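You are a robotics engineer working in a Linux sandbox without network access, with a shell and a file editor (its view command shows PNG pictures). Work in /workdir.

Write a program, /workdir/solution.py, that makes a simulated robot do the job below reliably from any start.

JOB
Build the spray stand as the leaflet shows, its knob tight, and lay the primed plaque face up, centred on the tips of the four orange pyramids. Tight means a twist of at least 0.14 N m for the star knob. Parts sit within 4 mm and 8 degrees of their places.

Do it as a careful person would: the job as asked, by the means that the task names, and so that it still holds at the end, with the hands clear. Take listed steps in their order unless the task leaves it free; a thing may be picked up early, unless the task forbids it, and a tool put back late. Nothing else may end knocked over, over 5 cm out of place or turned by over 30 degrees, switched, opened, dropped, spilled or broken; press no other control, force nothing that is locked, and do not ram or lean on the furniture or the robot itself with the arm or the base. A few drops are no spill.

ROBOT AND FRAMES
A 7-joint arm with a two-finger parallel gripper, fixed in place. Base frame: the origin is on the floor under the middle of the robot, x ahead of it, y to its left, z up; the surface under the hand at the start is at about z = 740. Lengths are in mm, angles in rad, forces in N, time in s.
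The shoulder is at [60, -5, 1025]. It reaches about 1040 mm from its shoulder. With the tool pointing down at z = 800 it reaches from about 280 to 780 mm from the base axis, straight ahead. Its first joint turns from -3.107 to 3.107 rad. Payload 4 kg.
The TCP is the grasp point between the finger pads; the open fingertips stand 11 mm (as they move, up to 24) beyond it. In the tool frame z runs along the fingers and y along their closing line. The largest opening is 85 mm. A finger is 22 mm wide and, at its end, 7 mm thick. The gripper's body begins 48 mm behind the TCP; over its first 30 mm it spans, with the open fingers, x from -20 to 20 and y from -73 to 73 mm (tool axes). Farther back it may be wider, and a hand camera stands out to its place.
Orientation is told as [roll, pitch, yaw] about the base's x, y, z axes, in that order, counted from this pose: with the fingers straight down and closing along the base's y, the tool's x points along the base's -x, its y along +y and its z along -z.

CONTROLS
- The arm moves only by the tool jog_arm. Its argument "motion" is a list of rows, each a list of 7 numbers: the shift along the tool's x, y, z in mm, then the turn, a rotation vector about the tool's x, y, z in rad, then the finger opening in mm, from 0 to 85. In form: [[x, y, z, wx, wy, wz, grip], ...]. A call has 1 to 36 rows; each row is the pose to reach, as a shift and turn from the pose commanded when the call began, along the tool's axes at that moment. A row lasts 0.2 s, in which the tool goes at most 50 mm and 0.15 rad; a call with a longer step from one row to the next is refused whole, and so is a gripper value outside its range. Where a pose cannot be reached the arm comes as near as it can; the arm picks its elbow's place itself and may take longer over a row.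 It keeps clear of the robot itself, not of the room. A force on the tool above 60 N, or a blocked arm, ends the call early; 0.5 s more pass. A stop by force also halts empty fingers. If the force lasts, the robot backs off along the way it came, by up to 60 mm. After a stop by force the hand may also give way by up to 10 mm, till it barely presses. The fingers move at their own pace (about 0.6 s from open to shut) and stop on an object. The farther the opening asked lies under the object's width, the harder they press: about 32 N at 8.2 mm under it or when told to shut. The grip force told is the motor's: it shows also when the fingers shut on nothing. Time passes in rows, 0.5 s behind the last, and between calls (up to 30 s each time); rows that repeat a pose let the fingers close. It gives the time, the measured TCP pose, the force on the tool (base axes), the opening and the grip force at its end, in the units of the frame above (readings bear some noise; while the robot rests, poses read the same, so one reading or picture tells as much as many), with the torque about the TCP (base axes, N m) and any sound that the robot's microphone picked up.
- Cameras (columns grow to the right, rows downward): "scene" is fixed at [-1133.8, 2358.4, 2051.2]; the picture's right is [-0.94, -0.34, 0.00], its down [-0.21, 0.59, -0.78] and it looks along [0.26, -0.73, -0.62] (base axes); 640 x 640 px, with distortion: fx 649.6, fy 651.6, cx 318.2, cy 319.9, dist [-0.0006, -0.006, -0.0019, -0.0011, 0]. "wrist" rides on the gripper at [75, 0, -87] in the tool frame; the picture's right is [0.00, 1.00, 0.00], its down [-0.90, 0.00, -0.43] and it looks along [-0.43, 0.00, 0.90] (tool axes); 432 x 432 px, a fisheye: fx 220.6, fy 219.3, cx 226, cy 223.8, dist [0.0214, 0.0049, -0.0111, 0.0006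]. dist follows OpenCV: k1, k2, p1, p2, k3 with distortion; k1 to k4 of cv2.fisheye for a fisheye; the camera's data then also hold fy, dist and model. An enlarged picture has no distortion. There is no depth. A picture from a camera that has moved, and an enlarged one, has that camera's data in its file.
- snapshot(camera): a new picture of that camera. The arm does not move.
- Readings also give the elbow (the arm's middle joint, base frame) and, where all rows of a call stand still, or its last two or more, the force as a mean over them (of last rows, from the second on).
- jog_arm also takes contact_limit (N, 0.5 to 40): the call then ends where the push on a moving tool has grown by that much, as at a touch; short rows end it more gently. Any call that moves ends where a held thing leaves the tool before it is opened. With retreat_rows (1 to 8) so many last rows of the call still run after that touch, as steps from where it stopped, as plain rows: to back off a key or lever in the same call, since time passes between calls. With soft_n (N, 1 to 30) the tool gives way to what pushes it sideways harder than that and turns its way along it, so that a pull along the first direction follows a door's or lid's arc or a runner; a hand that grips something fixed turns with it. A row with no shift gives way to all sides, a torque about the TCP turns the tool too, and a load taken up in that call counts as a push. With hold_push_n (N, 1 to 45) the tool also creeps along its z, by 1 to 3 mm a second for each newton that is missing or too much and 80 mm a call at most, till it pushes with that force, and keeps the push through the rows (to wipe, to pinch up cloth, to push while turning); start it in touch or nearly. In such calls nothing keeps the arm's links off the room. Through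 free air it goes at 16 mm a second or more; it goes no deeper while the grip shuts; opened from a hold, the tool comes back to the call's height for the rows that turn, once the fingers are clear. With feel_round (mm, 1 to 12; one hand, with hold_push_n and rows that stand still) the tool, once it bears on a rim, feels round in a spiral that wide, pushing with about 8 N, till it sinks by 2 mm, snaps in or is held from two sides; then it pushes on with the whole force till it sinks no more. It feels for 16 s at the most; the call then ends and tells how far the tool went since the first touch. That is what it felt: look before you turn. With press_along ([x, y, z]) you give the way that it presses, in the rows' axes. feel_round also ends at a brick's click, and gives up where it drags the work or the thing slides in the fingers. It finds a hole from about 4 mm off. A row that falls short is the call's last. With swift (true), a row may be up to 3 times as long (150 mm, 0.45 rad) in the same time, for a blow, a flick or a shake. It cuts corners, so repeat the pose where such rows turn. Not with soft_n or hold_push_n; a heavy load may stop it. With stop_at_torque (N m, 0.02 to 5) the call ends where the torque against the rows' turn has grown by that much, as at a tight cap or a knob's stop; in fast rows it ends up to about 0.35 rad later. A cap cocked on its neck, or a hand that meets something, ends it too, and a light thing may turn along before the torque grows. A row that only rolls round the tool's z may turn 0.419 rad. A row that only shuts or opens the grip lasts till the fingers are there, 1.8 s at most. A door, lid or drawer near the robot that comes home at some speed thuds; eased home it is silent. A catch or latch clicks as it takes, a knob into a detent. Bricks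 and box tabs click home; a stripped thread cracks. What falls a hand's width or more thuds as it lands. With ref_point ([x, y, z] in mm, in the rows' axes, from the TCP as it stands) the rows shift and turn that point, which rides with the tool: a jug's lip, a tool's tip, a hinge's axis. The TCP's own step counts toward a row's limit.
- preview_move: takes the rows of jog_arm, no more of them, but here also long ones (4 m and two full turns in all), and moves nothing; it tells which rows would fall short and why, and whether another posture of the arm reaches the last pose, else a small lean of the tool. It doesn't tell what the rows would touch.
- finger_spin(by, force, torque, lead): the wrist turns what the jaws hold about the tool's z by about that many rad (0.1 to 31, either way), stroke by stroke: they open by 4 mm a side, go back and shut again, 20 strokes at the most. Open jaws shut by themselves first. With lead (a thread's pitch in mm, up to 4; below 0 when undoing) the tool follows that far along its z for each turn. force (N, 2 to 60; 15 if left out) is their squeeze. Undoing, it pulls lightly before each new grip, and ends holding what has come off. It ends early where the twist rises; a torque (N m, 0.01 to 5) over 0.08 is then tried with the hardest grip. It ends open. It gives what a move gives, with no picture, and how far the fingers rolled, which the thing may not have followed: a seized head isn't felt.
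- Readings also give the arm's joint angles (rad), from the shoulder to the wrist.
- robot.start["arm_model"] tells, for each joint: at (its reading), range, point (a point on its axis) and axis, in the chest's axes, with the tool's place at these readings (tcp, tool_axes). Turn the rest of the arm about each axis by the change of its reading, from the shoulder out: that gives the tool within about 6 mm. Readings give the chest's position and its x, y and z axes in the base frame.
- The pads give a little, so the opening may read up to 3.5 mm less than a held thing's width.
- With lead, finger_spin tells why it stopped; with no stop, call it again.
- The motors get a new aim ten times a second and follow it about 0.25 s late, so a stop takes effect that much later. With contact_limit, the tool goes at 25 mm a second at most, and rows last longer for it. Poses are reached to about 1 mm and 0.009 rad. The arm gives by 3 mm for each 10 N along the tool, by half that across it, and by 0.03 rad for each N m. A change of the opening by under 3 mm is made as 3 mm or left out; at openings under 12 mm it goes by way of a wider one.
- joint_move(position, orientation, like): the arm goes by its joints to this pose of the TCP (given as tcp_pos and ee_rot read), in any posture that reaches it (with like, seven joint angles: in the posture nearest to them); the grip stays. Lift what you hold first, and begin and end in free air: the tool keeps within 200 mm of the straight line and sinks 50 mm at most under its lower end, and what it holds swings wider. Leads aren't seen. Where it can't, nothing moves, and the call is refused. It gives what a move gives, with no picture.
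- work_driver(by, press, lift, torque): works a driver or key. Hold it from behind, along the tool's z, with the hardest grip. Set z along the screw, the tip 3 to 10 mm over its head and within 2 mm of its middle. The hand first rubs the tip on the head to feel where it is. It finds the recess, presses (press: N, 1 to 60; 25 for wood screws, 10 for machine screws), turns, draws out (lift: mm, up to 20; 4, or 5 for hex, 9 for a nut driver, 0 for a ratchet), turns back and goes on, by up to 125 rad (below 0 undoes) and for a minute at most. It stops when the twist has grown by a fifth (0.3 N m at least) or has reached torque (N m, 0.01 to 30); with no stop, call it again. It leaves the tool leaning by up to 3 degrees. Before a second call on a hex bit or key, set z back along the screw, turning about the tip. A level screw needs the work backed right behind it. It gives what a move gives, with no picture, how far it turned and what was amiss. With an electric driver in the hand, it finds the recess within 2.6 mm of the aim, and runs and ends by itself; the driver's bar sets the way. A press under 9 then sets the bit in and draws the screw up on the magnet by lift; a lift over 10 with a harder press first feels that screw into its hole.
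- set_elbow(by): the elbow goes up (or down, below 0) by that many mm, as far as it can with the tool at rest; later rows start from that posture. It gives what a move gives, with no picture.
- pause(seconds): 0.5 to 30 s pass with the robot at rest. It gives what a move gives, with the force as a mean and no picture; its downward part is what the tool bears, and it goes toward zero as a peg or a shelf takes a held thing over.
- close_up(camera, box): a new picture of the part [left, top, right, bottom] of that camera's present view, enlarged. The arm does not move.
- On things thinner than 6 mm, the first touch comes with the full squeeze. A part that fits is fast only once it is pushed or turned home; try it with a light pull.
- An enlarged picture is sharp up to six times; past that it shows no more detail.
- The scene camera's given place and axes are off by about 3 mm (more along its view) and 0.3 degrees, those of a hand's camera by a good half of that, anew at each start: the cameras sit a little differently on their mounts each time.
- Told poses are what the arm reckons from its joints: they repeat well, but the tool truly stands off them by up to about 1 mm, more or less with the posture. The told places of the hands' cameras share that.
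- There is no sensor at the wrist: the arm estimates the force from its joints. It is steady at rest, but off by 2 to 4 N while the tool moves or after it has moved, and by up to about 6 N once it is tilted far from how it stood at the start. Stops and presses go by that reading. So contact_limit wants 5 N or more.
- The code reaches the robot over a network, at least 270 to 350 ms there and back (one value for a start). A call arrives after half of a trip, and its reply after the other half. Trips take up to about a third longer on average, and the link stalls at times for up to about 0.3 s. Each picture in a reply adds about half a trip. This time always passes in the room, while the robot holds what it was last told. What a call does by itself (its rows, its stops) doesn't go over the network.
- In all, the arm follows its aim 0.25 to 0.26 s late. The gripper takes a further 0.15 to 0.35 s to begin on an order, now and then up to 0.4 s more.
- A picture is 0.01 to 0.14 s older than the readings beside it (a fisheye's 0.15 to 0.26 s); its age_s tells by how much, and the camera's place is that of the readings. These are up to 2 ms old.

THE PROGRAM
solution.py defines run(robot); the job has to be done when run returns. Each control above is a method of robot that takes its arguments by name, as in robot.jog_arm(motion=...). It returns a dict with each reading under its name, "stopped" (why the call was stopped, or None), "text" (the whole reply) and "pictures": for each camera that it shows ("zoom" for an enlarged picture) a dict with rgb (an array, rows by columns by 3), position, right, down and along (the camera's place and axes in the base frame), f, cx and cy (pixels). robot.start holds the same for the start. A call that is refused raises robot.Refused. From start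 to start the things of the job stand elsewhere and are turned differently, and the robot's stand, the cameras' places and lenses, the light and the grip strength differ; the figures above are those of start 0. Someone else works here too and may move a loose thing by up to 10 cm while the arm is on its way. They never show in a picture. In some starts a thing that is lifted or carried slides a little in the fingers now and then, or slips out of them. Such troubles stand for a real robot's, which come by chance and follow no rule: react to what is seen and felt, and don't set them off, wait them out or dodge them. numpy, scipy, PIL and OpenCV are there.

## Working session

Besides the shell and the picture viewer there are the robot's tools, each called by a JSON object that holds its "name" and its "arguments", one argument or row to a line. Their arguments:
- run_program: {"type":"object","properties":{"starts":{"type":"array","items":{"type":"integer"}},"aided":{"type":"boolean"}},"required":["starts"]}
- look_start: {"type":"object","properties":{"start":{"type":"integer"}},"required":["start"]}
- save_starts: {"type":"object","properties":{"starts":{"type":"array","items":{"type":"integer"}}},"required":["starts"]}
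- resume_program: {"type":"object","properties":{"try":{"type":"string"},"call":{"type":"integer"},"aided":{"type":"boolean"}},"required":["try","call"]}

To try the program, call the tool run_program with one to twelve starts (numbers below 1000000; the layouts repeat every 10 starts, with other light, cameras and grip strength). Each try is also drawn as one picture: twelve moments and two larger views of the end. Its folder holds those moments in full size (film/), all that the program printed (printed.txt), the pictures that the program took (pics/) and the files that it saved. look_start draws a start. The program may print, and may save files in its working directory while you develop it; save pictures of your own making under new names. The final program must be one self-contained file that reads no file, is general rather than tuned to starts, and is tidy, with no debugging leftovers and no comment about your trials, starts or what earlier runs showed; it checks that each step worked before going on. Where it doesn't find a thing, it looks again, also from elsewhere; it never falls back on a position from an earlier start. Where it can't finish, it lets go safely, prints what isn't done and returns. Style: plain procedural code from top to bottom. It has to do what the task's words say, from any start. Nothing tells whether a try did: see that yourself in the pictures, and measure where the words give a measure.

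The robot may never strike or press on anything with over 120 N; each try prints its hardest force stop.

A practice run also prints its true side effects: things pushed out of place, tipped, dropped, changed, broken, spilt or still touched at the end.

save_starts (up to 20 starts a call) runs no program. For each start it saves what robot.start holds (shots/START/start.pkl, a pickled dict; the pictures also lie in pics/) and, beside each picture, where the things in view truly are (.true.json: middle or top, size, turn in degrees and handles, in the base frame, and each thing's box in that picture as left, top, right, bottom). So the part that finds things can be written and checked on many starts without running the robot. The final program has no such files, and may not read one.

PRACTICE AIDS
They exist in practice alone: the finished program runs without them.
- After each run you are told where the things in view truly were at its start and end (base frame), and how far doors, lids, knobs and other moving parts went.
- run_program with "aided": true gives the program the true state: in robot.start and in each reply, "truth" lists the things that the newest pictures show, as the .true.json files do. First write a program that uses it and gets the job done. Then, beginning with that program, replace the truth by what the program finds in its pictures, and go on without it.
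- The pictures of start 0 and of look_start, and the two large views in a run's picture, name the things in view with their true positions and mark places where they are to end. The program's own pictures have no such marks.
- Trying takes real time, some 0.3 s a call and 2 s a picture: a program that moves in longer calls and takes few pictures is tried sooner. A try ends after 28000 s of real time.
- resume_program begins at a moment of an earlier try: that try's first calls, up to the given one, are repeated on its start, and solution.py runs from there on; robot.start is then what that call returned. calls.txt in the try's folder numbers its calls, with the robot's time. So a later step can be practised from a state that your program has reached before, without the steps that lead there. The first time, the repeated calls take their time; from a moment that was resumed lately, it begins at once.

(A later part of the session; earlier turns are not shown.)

View /workdir/pics/a.png

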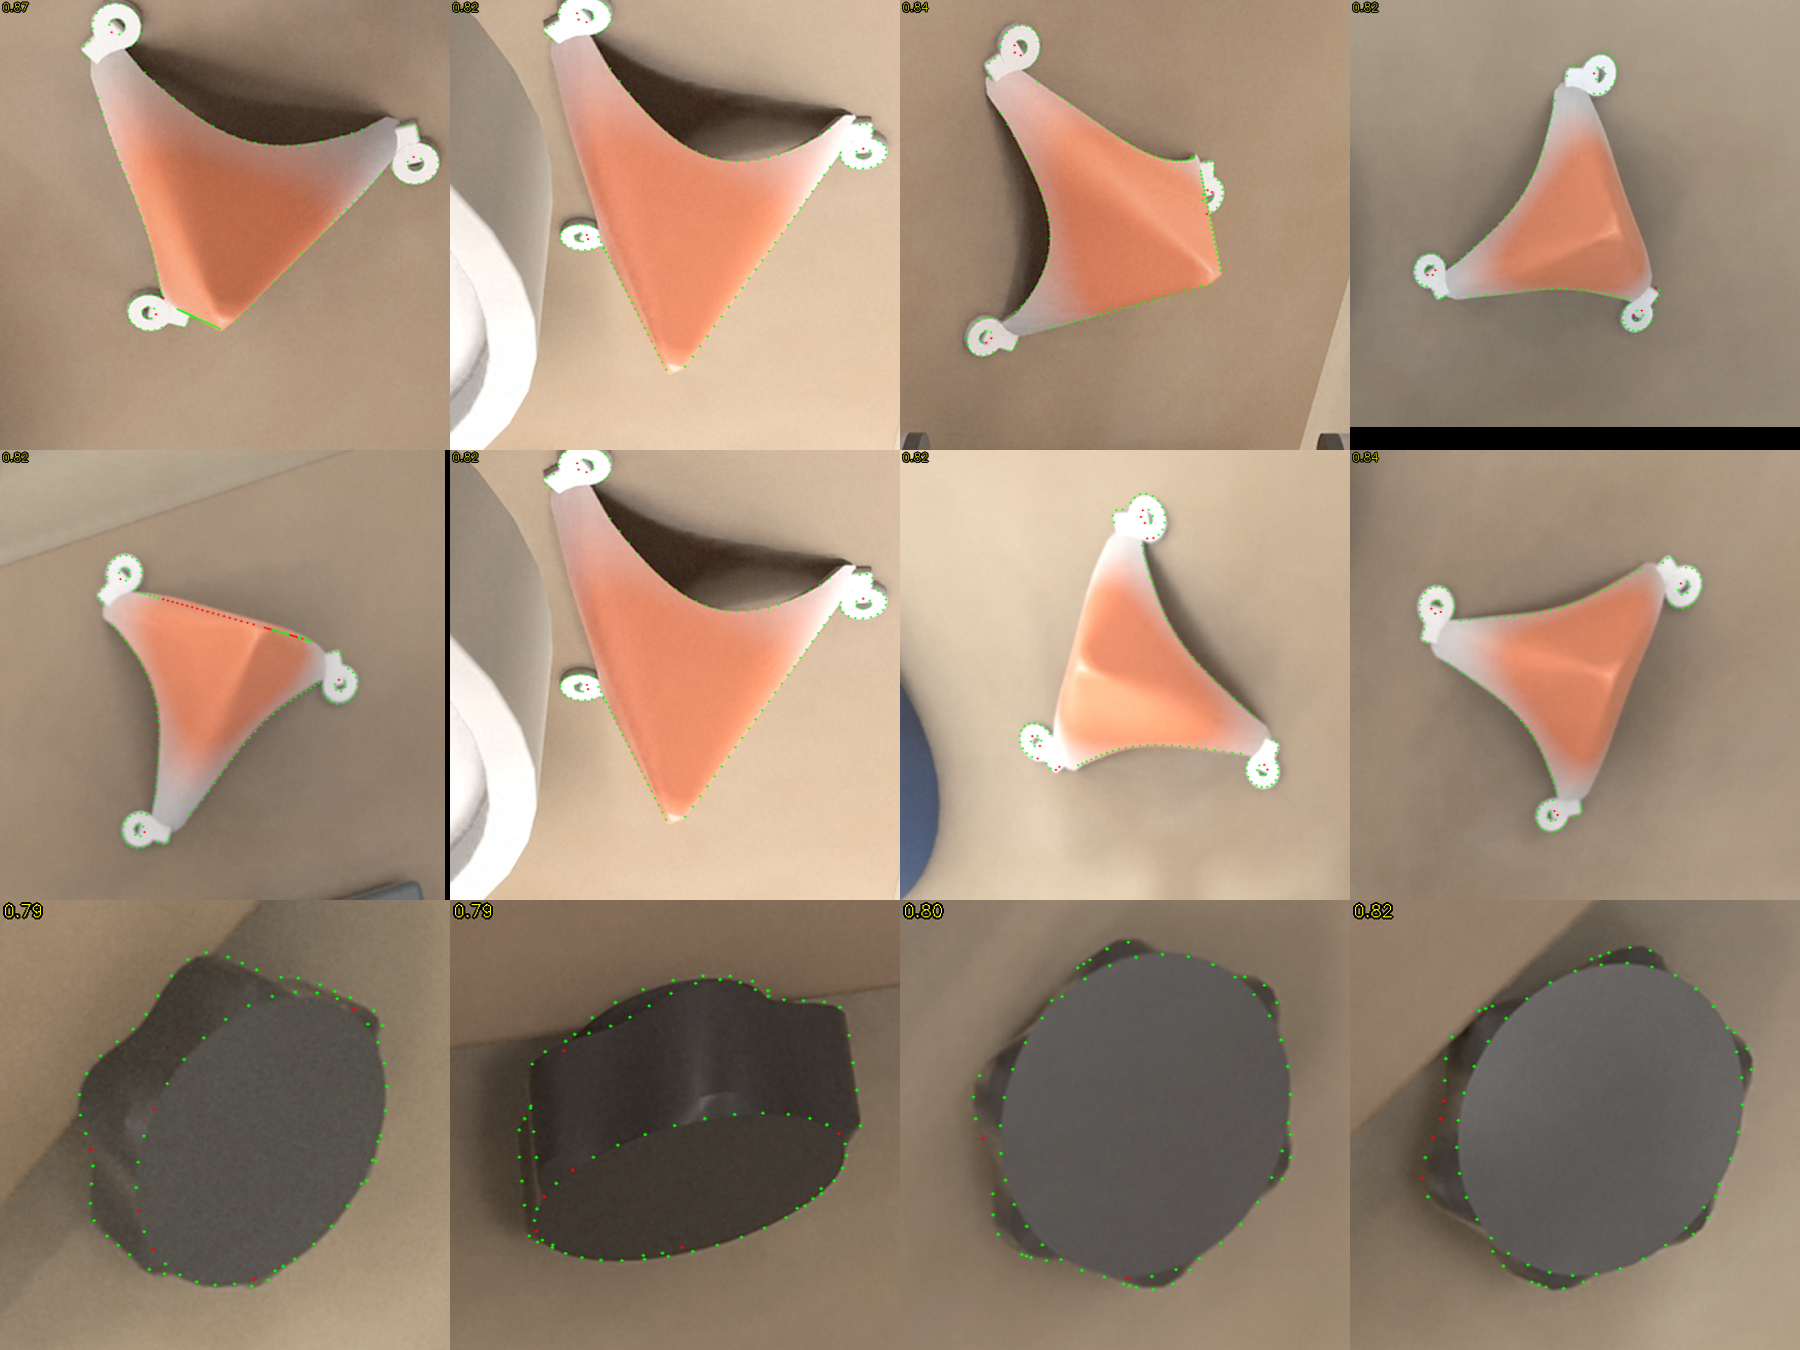

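```bash
cd /workdir; ls; ls src dev runs | head -100; cat dev/build.sh; cat src/a_shapes.py
```

```text
dev
pics
runs
shots
solution.py
src
start0
dev:
base.py
build.sh
collect.py
geo.py
lib.py
mont.py
opt_shape.py
ov.py
t_cal.py
t_cal2.py
t_fit.py
t_ortho.py
t_prec.py
t_pyr.py

runs:
002_start9
003_start1
004_start1
005_start1
006_start1
007_start1
008_start1
009_start1
010_start9
011_start10
011_start18
012_start10
012_start18
013_start1
014_start20
014_start21
014_start22
014_start23
014_start24
014_start25
014_start26
014_start27
014_start28
014_start29

src:
a_shapes.py
b_motion.py
c_sight.py
d_fit.py
#!/bin/bash
# usage: dev/build.sh [extra dev files]
cd /workdir; cat src/*.py "$@" > solution.py; python3 -c "import ast;ast.parse(open('solution.py').read())"; wc -l solution.py
"""Build the spray stand as its leaflet shows and lay the primed plaque on it.

The parts are found with the hand's camera: by colour from high up, then by
fitting their edges to two enlarged pictures. Every part is measured again in
the fingers before it is set down, and once more where it ends.
Lengths are in mm, angles in rad, poses are 4 x 4 matrices in the base frame.
"""
import cv2
import numpy as np
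from scipy.spatial import ConvexHull, cKDTree
from scipy.spatial.transform import Rotation

PI = np.pi
DEG = PI / 180
UP = np.array([0.0, 0.0, 1.0])
RANDOM = np.random.default_rng(1)


class Trouble(Exception):
    """A step did not work."""


# ---------------------------------------------------------------- poses

def shift(x, y, z):
    T = np.eye(4)
    T[:3, 3] = x, y, z
    return T


def turn(x, y, z):
    T = np.eye(4)
    T[:3, :3] = Rotation.from_rotvec([x, y, z]).as_matrix()
    return T


def apply(T, points):
    return points @ T[:3, :3].T + T[:3, 3]


def inverse(T):
    back = np.eye(4)
    back[:3, :3] = T[:3, :3].T
    back[:3, 3] = -T[:3, :3].T @ T[:3, 3]
    return back


def rotvec(T):
    return Rotation.from_matrix(T[:3, :3]).as_rotvec()


def length(v):
    return np.linalg.norm(v, axis=-1)


def unit(v):
    return v / (length(v)[..., None] + 1e-12)


def tilt_of(T):
    return np.arccos(np.clip(T[2, 2], -1, 1))


def yaw_of(T):
    return np.arctan2(T[1, 0] - T[0, 1], T[0, 0] + T[1, 1])


def level(T):
    return shift(*T[:3, 3]) @ turn(0, 0, yaw_of(T))


def wrap(angle):
    return (angle + PI) % (2 * PI) - PI


DOWN = turn(PI, 0, 0)


# ---------------------------------------------------------------- shapes
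# A shape has convex solids (for what hides what), points on its skin (for
# keeping clear) and points on its edges (for fitting it to pictures). An edge
# row holds: place, direction, the normals of both faces, and 1 if the edge is
# a rounded one that shows only as an outline.

def circle(radius, count=48, x=0.0, y=0.0):
    a = np.arange(count) * 2 * PI / count
    return np.stack([x + radius * np.cos(a), y + radius * np.sin(a)], 1)


def rectangle(x, y, radius=0.0):
    signs = np.array([[1, 1], [-1, 1], [-1, -1], [1, -1]])
    if not radius:
        return signs * np.array([x, y]) / 2
    a = (np.arange(4)[:, None] + np.linspace(0, 1, 4)) * PI / 2
    arcs = radius * np.stack([np.cos(a), np.sin(a)], 2)
    return (signs[:, None] * (np.array([x, y]) / 2 - radius) + arcs).reshape(-1, 2)


def at_height(outline, z):
    return np.column_stack([outline, np.full(len(outline), z)])


def prism(outline, low, high):
    return np.vstack([at_height(outline, low), at_height(outline, high)])


def block(x0, x1, y0, y1, z0, z1):
    return prism(np.array([[x0, y0], [x1, y0], [x1, y1], [x0, y1]], float), z0, z1)


def edge(a, b, face1, face2, step, rounded=0):
    a, b = np.asarray(a, float), np.asarray(b, float)
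    count = max(1, int(round(length(b - a) / step)))
    along = (np.arange(count)[:, None] + 0.5) / count
    rest = np.hstack([unit(b - a), face1, face2, rounded])
    return np.hstack([a + along * (b - a), np.tile(rest, (count, 1))])


def side_normals(outline):
    d = unit(np.roll(outline, -1, 0) - outline)
    return np.column_stack([d[:, 1], -d[:, 0], np.zeros(len(d))])


def rim(outline, z, up, step, hole=False):
    """The edge round a face that looks up (1) or down (-1), or round a hole in it."""
    points, sides = at_height(outline, z), side_normals(outline)
    return np.vstack([edge(a, b, up * UP, up * UP if hole else side, step)
                      for a, b, side in zip(points, np.roll(points, -1, 0), sides)])


def uprights(outline, low, high, step, rounded=1):
    sides = side_normals(outline)
    return np.vstack([edge([*p, low], [*p, high], n1, n2, step, rounded)
                      for p, n1, n2 in zip(outline, np.roll(sides, 1, 0), sides)])


def moved_edges(T, edges):
    turned = [edges[:, i:i + 3] @ T[:3, :3].T for i in (3, 6, 9)]
    return np.hstack([apply(T, edges[:, :3]), *turned, edges[:, 12:]])


def skin_of(hull, step):
    rows = []
    for corners, plane in zip(hull.points[hull.simplices], hull.equations):
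        sides = length(np.roll(corners, 1, 0) - np.roll(corners, -1, 0))
        a, b, c = np.roll(corners, -np.argmin(sides), 0)
        for s in np.linspace(0, 1, int(sides.max() / step) + 2):
            across = np.linspace(0, 1, int(s * sides.min() / step) + 2)[:, None]
            points = a + s * (b - a + across * (c - b))
            rows.append(np.hstack([points, np.tile(plane[:3], (len(points), 1))]))
    return np.vstack(rows)


def make_shape(solids, edges=(), folds=1, step=3.0):
    hulls = [ConvexHull(corners) for corners in solids]
    skin = np.vstack([skin_of(hull, step) for hull in hulls])
    skin = skin[np.unique(np.floor(skin[:, :3] / step), axis=0, return_index=True)[1]]
    corners = np.vstack(solids)
    middle = np.average([s.mean(0) for s in solids], 0, [h.volume for h in hulls])
    return {"solids": [np.unique(h.equations.round(4), axis=0) for h in hulls],
            "skin": skin[:, :3], "normals": skin[:, 3:], "corners": corners,
            "middle": middle, "radius": length(corners - middle).max(),
            "edges": np.vstack(edges) if len(edges) else None,
            "twins": [turn(0, 0, 2 * PI * k / folds) for k in range(folds)]}


BOARD = np.array([840.0, 320.0, 15.0])
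PLATE, POST_TOP, STUD_TOP = 10.0, 90.5, 105.0
COLUMN, ARM, BOSS, KNOB, PYRAMID, PLAQUE = 50.0, 20.0, 32.0, 18.0, 47.0, 19.0
DISH_REACH, DISH_FLOOR, BATTEN, PITCH = 80.0, 15.0, 20.0, 1.25


def board_shape():
    outline = rectangle(*BOARD[:2])
    return make_shape([prism(outline, -BOARD[2], 0)], [rim(outline, 0, 1, 12)], 2, 40)


def foot_shape():
    plate = rectangle(130, 130, 2)
    slant = turn(0, 0, PI / 4)[:2, :2]
    post, top = rectangle(16, 16) @ slant, rectangle(13.6, 13.6) @ slant
    return make_shape(
        [prism(plate, 0, PLATE), prism(post, PLATE, POST_TOP), prism(circle(3.6, 8), POST_TOP, STUD_TOP)],
        [rim(plate, PLATE, 1, 4), rim(top, POST_TOP, 1, 1.2, True), rim(circle(3, 20), STUD_TOP, 1, 1, True),
         uprights(post, 30, POST_TOP - 3, 4)], 4)


def column_shape():
    outline, hole, half = rectangle(34, 34, 3), rectangle(17.6, 17.6), COLUMN / 2
    edges = [uprights(outline, -half, half, 3)]
    for up in (1, -1):
        edges += [rim(outline, up * half, up, 2.5), rim(hole, up * half, up, 2.5, True)]
    shape = make_shape([prism(outline, -half, half)], edges, 4)
    shape["twins"] += [twin @ DOWN for twin in shape["twins"]]
    return shape


def arm_shape(boss):
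    outer, neck = 42.5, 17.0
    a = np.linspace(-1, 1, 44) * (PI - np.arcsin(neck / outer))
    end = np.stack([DISH_REACH + outer * np.cos(a), outer * np.sin(a)], 1)
    outline = np.vstack([end, -end])
    top, bottom = rim(outline, ARM, 1, 3), rim(outline, 0, -1, 5)
    edges = [e[np.abs(e[:, 0]) > 19] for e in (top, bottom)]
    solids = []
    for s in (1, -1):
        edges.append(rim(circle(38.25, 48, s * DISH_REACH), ARM, 1, 3, True))
        solids += [prism(circle(outer, 20, s * DISH_REACH), 0, DISH_FLOOR),
                   block(s * 18, s * 42, -neck, neck, 0, ARM)]
    if boss:
        square = rectangle(34, 34, 3)
        solids.append(prism(square, ARM / 2, BOSS))
        edges += [rim(square, BOSS, 1, 2), rim(rectangle(17.6, 17.6), BOSS, 1, 2, True)]
    else:
        solids.append(block(-18, 18, -neck, neck, 0, ARM / 2))
        edges.append(rim(rectangle(17.8, 17.8), ARM / 2, 1, 2, True))
        edges += [edge([x, -neck, ARM], [x, neck, ARM], UP, UP, 2) for x in (-18, 18)]
    shape = make_shape(solids, edges, 2)
    shape["skin"] = np.vstack([shape["skin"], top[:, :3]])
    shape["normals"] = np.vstack([shape["normals"], top[:, 6:9]])
    return shape


def knob_shape(p=(16.6, 1.5, 5.0, 16.0, 16.1, 12.0)):
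    lobes = circle(1) * (p[0] + p[1] * np.cos(np.arange(48) * PI / 4))[:, None]
    shoulder = rim(lobes, p[3], 1, 3)[length(lobes) > 17.5]
    shoulder[:, 12] = 1
    return make_shape([prism(circle(16.3, 18), 5, KNOB), prism(circle(12, 12), 0, 5)],
                      [rim(circle(p[4], 36), KNOB, 1, 3, True), rim(lobes, p[2], -1, 3), shoulder,
                       uprights(lobes, 6, 15, 3), rim(circle(p[5], 24), 0, -1, 4), rim(circle(4.2, 12), 0, -1, 3, True)], 6)


def pyramid_shape(p=(30.3, 1.8, 28.9, 4.2, 1.0, 0.6, 47.0, 13.6, 3.6, 0.0, 23.5, 16.0, 13.0, 0.0, 31.55, -6.0, 4.05, 2.0)):
    """Three legs with a ring at each foot; one ridge runs along x. The faces are cut out in arches."""
    thirds = [turn(0, 0, 2 * PI * k / 3) for k in range(3)]
    toe = np.array([[p[2], -p[3]], [p[0], -p[1]], [p[0], p[1]], [p[2], p[3]]])
    base = np.vstack([apply(T, at_height(toe, 1.0)) for T in thirds])
    tip = np.vstack([apply(T, at_height(np.array([[p[4], -p[5]], [p[4] + .2, -.2], [p[4] + .2, .2], [p[4], p[5]]]), p[6])) for T in thirds])
    faces = unit(np.cross(np.roll(base, -1, 0) - base, tip - base))
    edges = [edge(b + 0.08 * (t - b), t, n1, n2, 2.2, 1)
             for b, t, n1, n2 in zip(base, tip, np.roll(faces, 1, 0), faces)]
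    s = np.linspace(-1, 1, 25)
    arch = np.column_stack([-p[7] - p[8] * s ** 2 - p[9] * s ** 4, 21.0 * s, p[11] - p[12] * s ** 2 - p[13] * s ** 4])
    leg = [edge(a, b, faces[7], faces[7], 4) for a, b in zip(arch, arch[1:])]
    ring = circle(p[16], 18, p[14], p[15])
    leg += [rim(ring, p[17], 1, 2, True)[(ring[:, 1] < -3.5) | (ring[:, 0] > 34)], rim(circle(1.5, 6, p[14], p[15]), p[17], 1, 2, True),
            edge([33.1, -1.5, p[17]], [33.1, 1.3, p[17]], UP, UP, 1.4), edge([32.8, 1.6, p[17]], [30.4, 1.6, p[17]], UP, UP, 1.2)]
    edges += [moved_edges(T, np.vstack(leg)) for T in thirds]
    feet = [apply(T, prism(ring[::3], 0, 1.5)) for T in thirds]
    top = apply(turn(0, 0, 0), np.vstack([apply(T, arch[::4]) for T in thirds]))
    solids = [np.vstack([top[length(top[:, :2]) < 21], tip])]
    solids += [apply(T, np.vstack([at_height(toe, 1.0), apply(thirds[1], arch[[20]]), apply(thirds[2], arch[[4]]), [[18, 0, 20], [14, -7, 20], [14, 7, 20]]])) for T in thirds]
    shape = make_shape([np.vstack([base, tip])] + feet, edges, 3)
    shape["middle"] = np.array([0, 0, 20.0])
    return shape


WINDOW_MIDDLE, STRIP = 29.5, 32.5


def plaque_shape():
    outline = rectangle(146, 178)
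    quarter = np.array([[40.5, 0], [40.2, 9], [39.3, 17], [37.6, 23], [33.5, 26.9], [26, 28.6], [13, 29.8]])
    half = np.vstack([quarter, [[0, 30.2]], quarter[:0:-1] * [-1, 1]])
    window = np.vstack([half, -half]) + [0, WINDOW_MIDDLE]
    solids = [block(-73, 73, -89, 0, 0, PLAQUE), block(-73, 73, 59, 89, 0, PLAQUE),
              block(-73, -40, 0, 59, 0, PLAQUE), block(40, 73, 0, 59, 0, PLAQUE)]
    shape = make_shape(solids, [rim(outline, PLAQUE, 1, 4), rim(outline, 0, -1, 8),
                                rim(window, PLAQUE, 1, 2.5, True)])
    shape["middle"] = np.array([0, 0, PLAQUE / 2])
    return shape


def leaflet_shape():
    """The room that the leaflet and its rest take up behind the board."""
    return make_shape([np.vstack([block(-250, 250, 0, 260, 0, 15), block(-250, 250, 160, 260, 15, 275)])], step=60)


def open_hand_outline():
    """Edges of the pads and the palm of the wide open hand, as its own camera sees them."""
    lines = np.array([[11.28, 47.57, 6.87, 11.22, 42.28, 6.83], [6.75, 42.44, 10.26, -5.58, 42.42, 10.19],
                      [-11.22, 42.88, 3.84, -11.29, 42.86, -24.57], [11.49, 48.71, 4.96, 11.39, 48.8, -0.95],
                      [-10.63, 45.55, -26.76, -10.62, 42.46, -26.74], [8.54, 15.14, -47.81, 8.54, 7.64, -47.81],
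                      [8.15, 6.71, -47.96, 4.86, 0.07, -47.9]]).reshape(-1, 2, 3)
    front = np.array([1.0, 0.0, 0.0])
    edges = [edge(a, b, front, front, length(b - a) / 10) for a, b in np.vstack([lines, lines * [1, -1, 1]])]
    return {"edges": np.vstack(edges), "solids": [], "middle": np.zeros(3), "radius": 0, "twins": [np.eye(4)]}


SHAPES = {"board": board_shape(), "leaflet": leaflet_shape(), "foot": foot_shape(), "column": column_shape(),
          "blue arm": arm_shape(False), "white arm": arm_shape(True), "knob": knob_shape(),
          "pyramid": pyramid_shape(), "plaque": plaque_shape()}
HANDS = {}


def fingertip(gap):
    """How far the fingertips stand beyond the TCP at this opening."""
    return 11 + np.sqrt(57.15 ** 2 - (gap / 2 - 5.2) ** 2) - np.sqrt(57.15 ** 2 - 37.3 ** 2)


def hand_shape(gap):
    """The gripper and the wrist with all that stands out from them, in the tool frame."""
    gap = int(round(gap))
    if gap not in HANDS:
        y, z = gap / 2, fingertip(gap)
        side = [block(-11, 11, y, y + 7, z - 38, z), block(-8, 8, y + 6, y + 14, z - 42, z - 4),
                np.vstack([block(-18, 18, y + 1, y + 13, z - 52, z - 39), block(-20, 20, 6, 20, -84, -76)]),
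                np.vstack([block(-14, 14, y + 6, y + 31, z - 52, z - 37),
                           block(-14, 14, 20, 0.55 * y + 50, z - 100, z - 88)])]
        body = [block(-18, 18, -30, 30, -92, -60), block(-12, 12, -20, 20, -60, -48),
                prism(circle(40, 12), -160, -88), block(-60, -25, -18, 18, -114, -73)]
        shape = make_shape(side + [s * [1, -1, 1] for s in side] + body, step=5.0)
        rear = make_shape([block(45, 100, -14, 14, -116, -76), block(30, 72, -47, 47, -152, -122),
                           prism(circle(50, 12), -340, -160)], step=12.0)
        shape["skin"] = np.vstack([shape["skin"], side[0], side[0] * [1, -1, 1], rear["skin"], rear["corners"]])
        HANDS[gap] = shape
    return HANDS[gap]
```

```bash
cd /workdir; cat src/b_motion.py src/c_sight.py
```

```text
# ---------------------------------------------------------------- room
# NOW holds the robot, its last reply, the pose and opening last commanded, the
# things as last seen and the thing in the hand with its pose in the tool frame.

NOW = {}
CELL, REACH = 2.0, 1200.0


def others(*things):
    return [t for t in NOW["things"] if not any(t is x for x in (*things, NOW["held"]))]


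def cells_of(points):
    index = np.clip(np.rint((points[..., :2] + REACH) / CELL), 0, 2 * REACH / CELL).astype(int)
    return index[..., 0], index[..., 1]


def height_map(things):
    """How high the table and these things stand, cell by cell."""
    heights = np.full((int(2 * REACH / CELL) + 1,) * 2, NOW["table"], np.float32)
    for thing in things:
        shape, T = SHAPES[thing["kind"]], thing["pose"]
        skin = apply(T, shape["skin"])
        np.maximum.at(heights, cells_of(skin), skin[:, 2])
        i, j = cells_of(apply(T, shape["corners"]))
        patch = np.s_[i.min():i.max() + 1, j.min():j.max() + 1]
        grid = np.moveaxis(np.mgrid[patch], 0, -1) * CELL - REACH
        for planes in shape["solids"]:
            planes = planes @ inverse(T)
            rise = np.where(np.abs(planes[:, 2]) < 1e-4, 1e-4, planes[:, 2])
            z = -(grid @ planes[:, :2].T + planes[:, 3]) / rise
            top, bottom = z[..., rise > 0].min(-1), z[..., rise < 0].max(-1)
            heights[patch] = np.maximum(heights[patch], np.where(top >= bottom, top, 0))
    return heights


def widened(heights, margin):
    size = 2 * int(round(margin / CELL)) + 1
    return cv2.dilate(heights, cv2.getStructuringElement(cv2.MORPH_ELLIPSE, (size, size)))


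def headroom(heights, T, points):
    """How far the lowest of these points, placed by T, stays above what is under it."""
    placed = apply(T, points)
    return (placed[:, 2] - heights[cells_of(placed)]).min()


def carried_points():
    points = hand_shape(NOW["reply"]["finger_gap"])["skin"]
    if NOW["held"]:
        return np.vstack([points, apply(NOW["hold"], SHAPES[NOW["held"]["kind"]]["skin"][::3])])
    return np.vstack([points, hand_shape(NOW["gap"])["skin"]])


# ---------------------------------------------------------------- moving

SHOULDER = np.array([60.0, 0.0, 1025.0])
UPPER_ARM, FOREARM, HAND = 420.8, 314.3, 309.4
UPRIGHT = np.diag([-1.0, 1.0, -1.0])


def joints_for(T):
    """The joint angles for a pose, with the elbow straight up."""
    wrist = T[:3, 3] - HAND * T[:3, 2] - SHOULDER
    q1 = np.arctan2(wrist[1], wrist[0])
    q4 = np.arccos(np.clip((wrist @ wrist - UPPER_ARM ** 2 - FOREARM ** 2) / (2 * UPPER_ARM * FOREARM), -1, 1))
    q2 = np.arctan2(np.hypot(*wrist[:2]), wrist[2]) - np.arctan2(FOREARM * np.sin(q4), UPPER_ARM + FOREARM * np.cos(q4))
    M = (turn(0, 0, q1) @ turn(0, q2 + q4, 0)).T @ T
    return np.array([q1, q2, 0, q4, -np.arctan2(M[1, 2], M[0, 2]), np.arccos(np.clip(M[2, 2], -1, 1)),
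                     wrap(PI - np.arctan2(M[2, 1], -M[2, 0]))])


def strain(T):
    """0 for an easy posture, growing toward the joints' ends; infinite beyond them."""
    _, _, _, q4, q5, q6, q7 = joints_for(T)
    spare = np.array([q4 - 0.42, 2.3 - q4, 1.9 - abs(q5), q6 - 0.3, 1.95 - q6, (2.65 - abs(q7)) / 2])
    return np.inf if spare.min() < 0 else (np.maximum(0, 1 - spare / 0.4) ** 2).sum()


def azimuth(point):
    return np.arctan2(point[1] - SHOULDER[1], point[0] - SHOULDER[0])


def to_polar(T):
    """Azimuth, radius and height of the TCP, then the tool's lean and heading against the radius."""
    a = azimuth(T[:3, 3])
    local = turn(0, 0, -a) @ T @ DOWN
    heading = yaw_of(local)
    return np.array([a, length((T[:3, 3] - SHOULDER)[:2]), T[2, 3],
                     *rotvec(local @ turn(0, 0, -heading))[:2], heading])


def from_polar(a, radius, z, lean_x, lean_y, heading):
    return (shift(*SHOULDER[:2], z) @ turn(0, 0, a) @ shift(radius, 0, 0)
            @ turn(lean_x, lean_y, 0) @ turn(0, 0, heading) @ DOWN)


def raised(T, by):
    return shift(0, 0, by) @ T


def tool_pose():
    T = shift(*NOW["reply"]["tcp_pos"])
    T[:3, :3] = Rotation.from_euler("xyz", NOW["reply"]["ee_rot"]).as_matrix() @ UPRIGHT
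    return T


def apart(A, B):
    return length(A[:3, 3] - B[:3, 3]), length(rotvec(inverse(A) @ B))


def line(A, B, step=40.0):
    distance, angle = apart(A, B)
    count = int(max(distance / step, angle / 0.11)) + 1
    way, swing = B[:3, 3] - A[:3, 3], rotvec(inverse(A) @ B)
    return [shift(*way * s) @ A @ turn(*swing * s) for s in np.arange(1, count + 1) / count]


def jog(poses, gap=None, **options):
    """Run through the poses. Returns why the arm stopped early, or None."""
    if gap is not None:
        NOW["gap"] = gap
    for first in range(0, len(poses), 20):
        part = poses[first:first + 20]
        steps = [inverse(NOW["aim"]) @ T for T in part]
        rows = [[float(v) for v in (*S[:3, 3], *rotvec(S), NOW["gap"])] for S in steps]
        NOW["reply"] = NOW["robot"].jog_arm(motion=rows, **options)
        stopped = NOW["reply"]["stopped"]
        if not stopped and "hold_push_n" not in options and (np.array(apart(tool_pose(), part[-1])) > (8, 0.05)).any():
            stopped = "it fell short"
        NOW["aim"] = tool_pose() if stopped or "hold_push_n" in options else part[-1]
        if stopped:
            return stopped
    return None


def slide(T, step=40.0, **options):
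    return jog(line(NOW["aim"], T, step), **options)


def set_gap(gap):
    jog([NOW["aim"]] * 2, gap)


def swing_to(T):
    """Go by the joints, which also brings the arm into its plain posture."""
    angles = Rotation.from_matrix(T[:3, :3] @ UPRIGHT).as_euler("xyz")
    NOW["reply"] = NOW["robot"].joint_move(position=T[:3, 3].tolist(), orientation=angles.tolist(),
                                           like=joints_for(T).tolist())
    NOW["aim"] = tool_pose()


def travel(T, gap=None):
    """Go up as far as needed, across on an arc round the robot, and down to T."""
    if gap is not None:
        NOW["gap"] = gap
    begin, end = to_polar(NOW["aim"]), to_polar(T)
    distance, _ = apart(NOW["aim"], T)
    count = int(distance / 15 + length((end - begin)[[0, 3, 4, 5]]) / 0.06) + 2
    way = np.linspace(begin, end, count)
    heights, points = widened(height_map(others()), 12), carried_points()
    if distance > 150:
        heights = np.maximum(heights, NOW["table"] + 65)
    way[:, 2] = np.maximum(way[:, 2], max(w[2] + 10 - headroom(heights, from_polar(*w), points) for w in way))
    for w in way:
        while joints_for(from_polar(*w))[3] < 0.36 and w[1] > 400:
            w[1] -= 3
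    across, step = [from_polar(*w) for w in way], 25.0 if NOW["held"] else 40.0
    poses = line(NOW["aim"], across[0], step) + [across[0]]
    for here, ahead in zip(across, across[1:]):
        if (np.array(apart(poses[-1], ahead)) > (step, 0.11)).any():
            poses += line(poses[-1], here, step)
    poses += line(poses[-1], across[-1], step) + [across[-1]] + line(across[-1], T, step)
    stopped = jog(poses)
    if stopped:
        raise Trouble(f"the arm stopped on its way: {stopped}")


# ---------------------------------------------------------------- pictures

def camera_pose(picture):
    T = np.eye(4)
    T[:3] = np.column_stack([picture[k] for k in ("right", "down", "along", "position")])
    return T


def project(view, points):
    p = apply(inverse(view["pose"]), points)
    if "dist" not in view:
        return p[..., :2] / np.maximum(p[..., 2:], 1) * view["f"] + (view["cx"], view["cy"])
    angle = np.arctan2(length(p[..., :2]), p[..., 2])[..., None]
    bent = angle * np.polyval([*view["dist"][::-1], 1], np.minimum(angle, 1.3) ** 2)
    return unit(p[..., :2]) * bent * (view["f"], view["fy"]) + (view["cx"], view["cy"])


def hand_and_load(T):
    """The hand at T and what it holds, as (shape, pose) pairs."""
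    bodies = [(hand_shape(NOW["reply"]["finger_gap"]), T)]
    if NOW["held"]:
        bodies.append((SHAPES[NOW["held"]["kind"]], T @ NOW["hold"]))
    return bodies


def bodies_of(things):
    return [(SHAPES[t["kind"]], t["pose"]) for t in things]


def view_from(reply, name):
    view = dict(reply["pictures"][name], tool=tool_pose(), hand=hand_and_load(tool_pose()))
    view["pose"] = camera_pose(view)
    view["pose"][:3, 3] = apply(view["tool"], NOW["mount"][:3, 3])
    return view


def wide_look():
    return view_from(NOW["robot"].snapshot(camera="wrist"), "wrist")


def lens_at(T):
    return dict(NOW["lens"], pose=T @ NOW["mount"])


def close_look(points, margin):
    """An enlarged picture of these points with a margin (mm) round them."""
    lens = lens_at(tool_pose())
    pixels, size = project(lens, points), lens["rgb"].shape[0]
    extra = margin * lens["f"] / length(points.mean(0) - lens["pose"][:3, 3])
    half = np.clip(np.ptp(pixels, axis=0).max() / 2 + extra, size / 12, size / 3.2)
    middle = np.clip((pixels.min(0) + pixels.max(0)) / 2, half, size - half)
    box = [int(v) for v in (*(middle - half), *(middle + half))]
    return view_from(NOW["robot"].close_up(camera="wrist", box=box), "zoom")


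def hidden(points, eye, bodies, grow=0.0):
    """Which points a body, grown by so much, hides from the eye."""
    found = np.zeros(len(points), bool)
    for shape, T in bodies:
        p, e = apply(inverse(T), points), apply(inverse(T), eye)
        nearest = e + (p - e) * np.clip((p - e) @ (shape["middle"] - e) / length(p - e) ** 2, 0, 1)[:, None]
        if not (length(nearest - shape["middle"]) < shape["radius"] + grow).any():
            continue
        for planes in shape["solids"]:
            start = p @ planes[:, :3].T + planes[:, 3] - grow
            rate = (e - p) @ planes[:, :3].T
            cross = -start / np.where(np.abs(rate) < 1e-9, 1e-9, rate)
            enter = np.where(rate < -1e-9, cross, 0).max(1)
            leave = np.where(rate < -1e-9, 1, cross).min(1)
            found |= leave > enter
    return found


def share_seen(T, points, things):
    """The share of the points that the camera would see with the tool at T."""
    lens = lens_at(T)
    off = project(lens, points) - np.array(lens["rgb"].shape[:2]) / 2
    inside = (np.abs(off).max(1) < 0.48 * lens["rgb"].shape[0]) & (length(off) < 0.52 * lens["rgb"].shape[0])
    eye = lens["pose"][:3, 3]
    return np.mean(inside & ~hidden(points, eye, hand_and_load(T), 3) & ~hidden(points, eye, bodies_of(things), -2))


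def two_looks(points, margin, things, variant=0):
    """Two enlarged pictures of the points from places side by side; a variant looks from elsewhere."""
    middle, size = points.mean(0), np.ptp(points, axis=0).max()
    heights, body = widened(height_map(others()), 12), carried_points()
    heading_now, options = to_polar(NOW["aim"])[5], []
    for lean in (0.0, 0.25, 0.5, -0.3):
        for heading in np.arange(-3, 4) * PI / 4 + 0.4 * variant % (PI / 4):
            for distance in 165 + 0.35 * size + np.array([0, 45, 100]):
                frame = shift(*middle) @ turn(0, 0, azimuth(middle)) @ turn(0, -lean, 0) @ turn(0, 0, heading) @ DOWN
                pair = [frame @ shift(0, side * 0.27 * distance, -distance) @ shift(*-NOW["mount"][:3, 3])
                        for side in (-1, 1)]
                cost = max(map(strain, pair)) + 2 * abs(lean) + distance / 120
                cost += 0.2 * abs(heading - heading_now - (variant and np.copysign(PI / 2, -heading_now)))
                options.append((cost, pair))
    best = (np.inf, None)
    for cost, pair in sorted(options, key=lambda o: o[0]):
        if cost < best[0] and min(headroom(heights, T, body) for T in pair) > 10:
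            cost += 6 * sum(1 - share_seen(T, points, things) for T in pair)
            best = min(best, (cost, pair), key=lambda o: o[0])
    if best[1] is None:
        raise Trouble("there is no place to look from")
    views = []
    for T in sorted(best[1], key=lambda T: apart(T, NOW["aim"])[0]):
        travel(T)
        views.append(close_look(points, margin))
    return views
```

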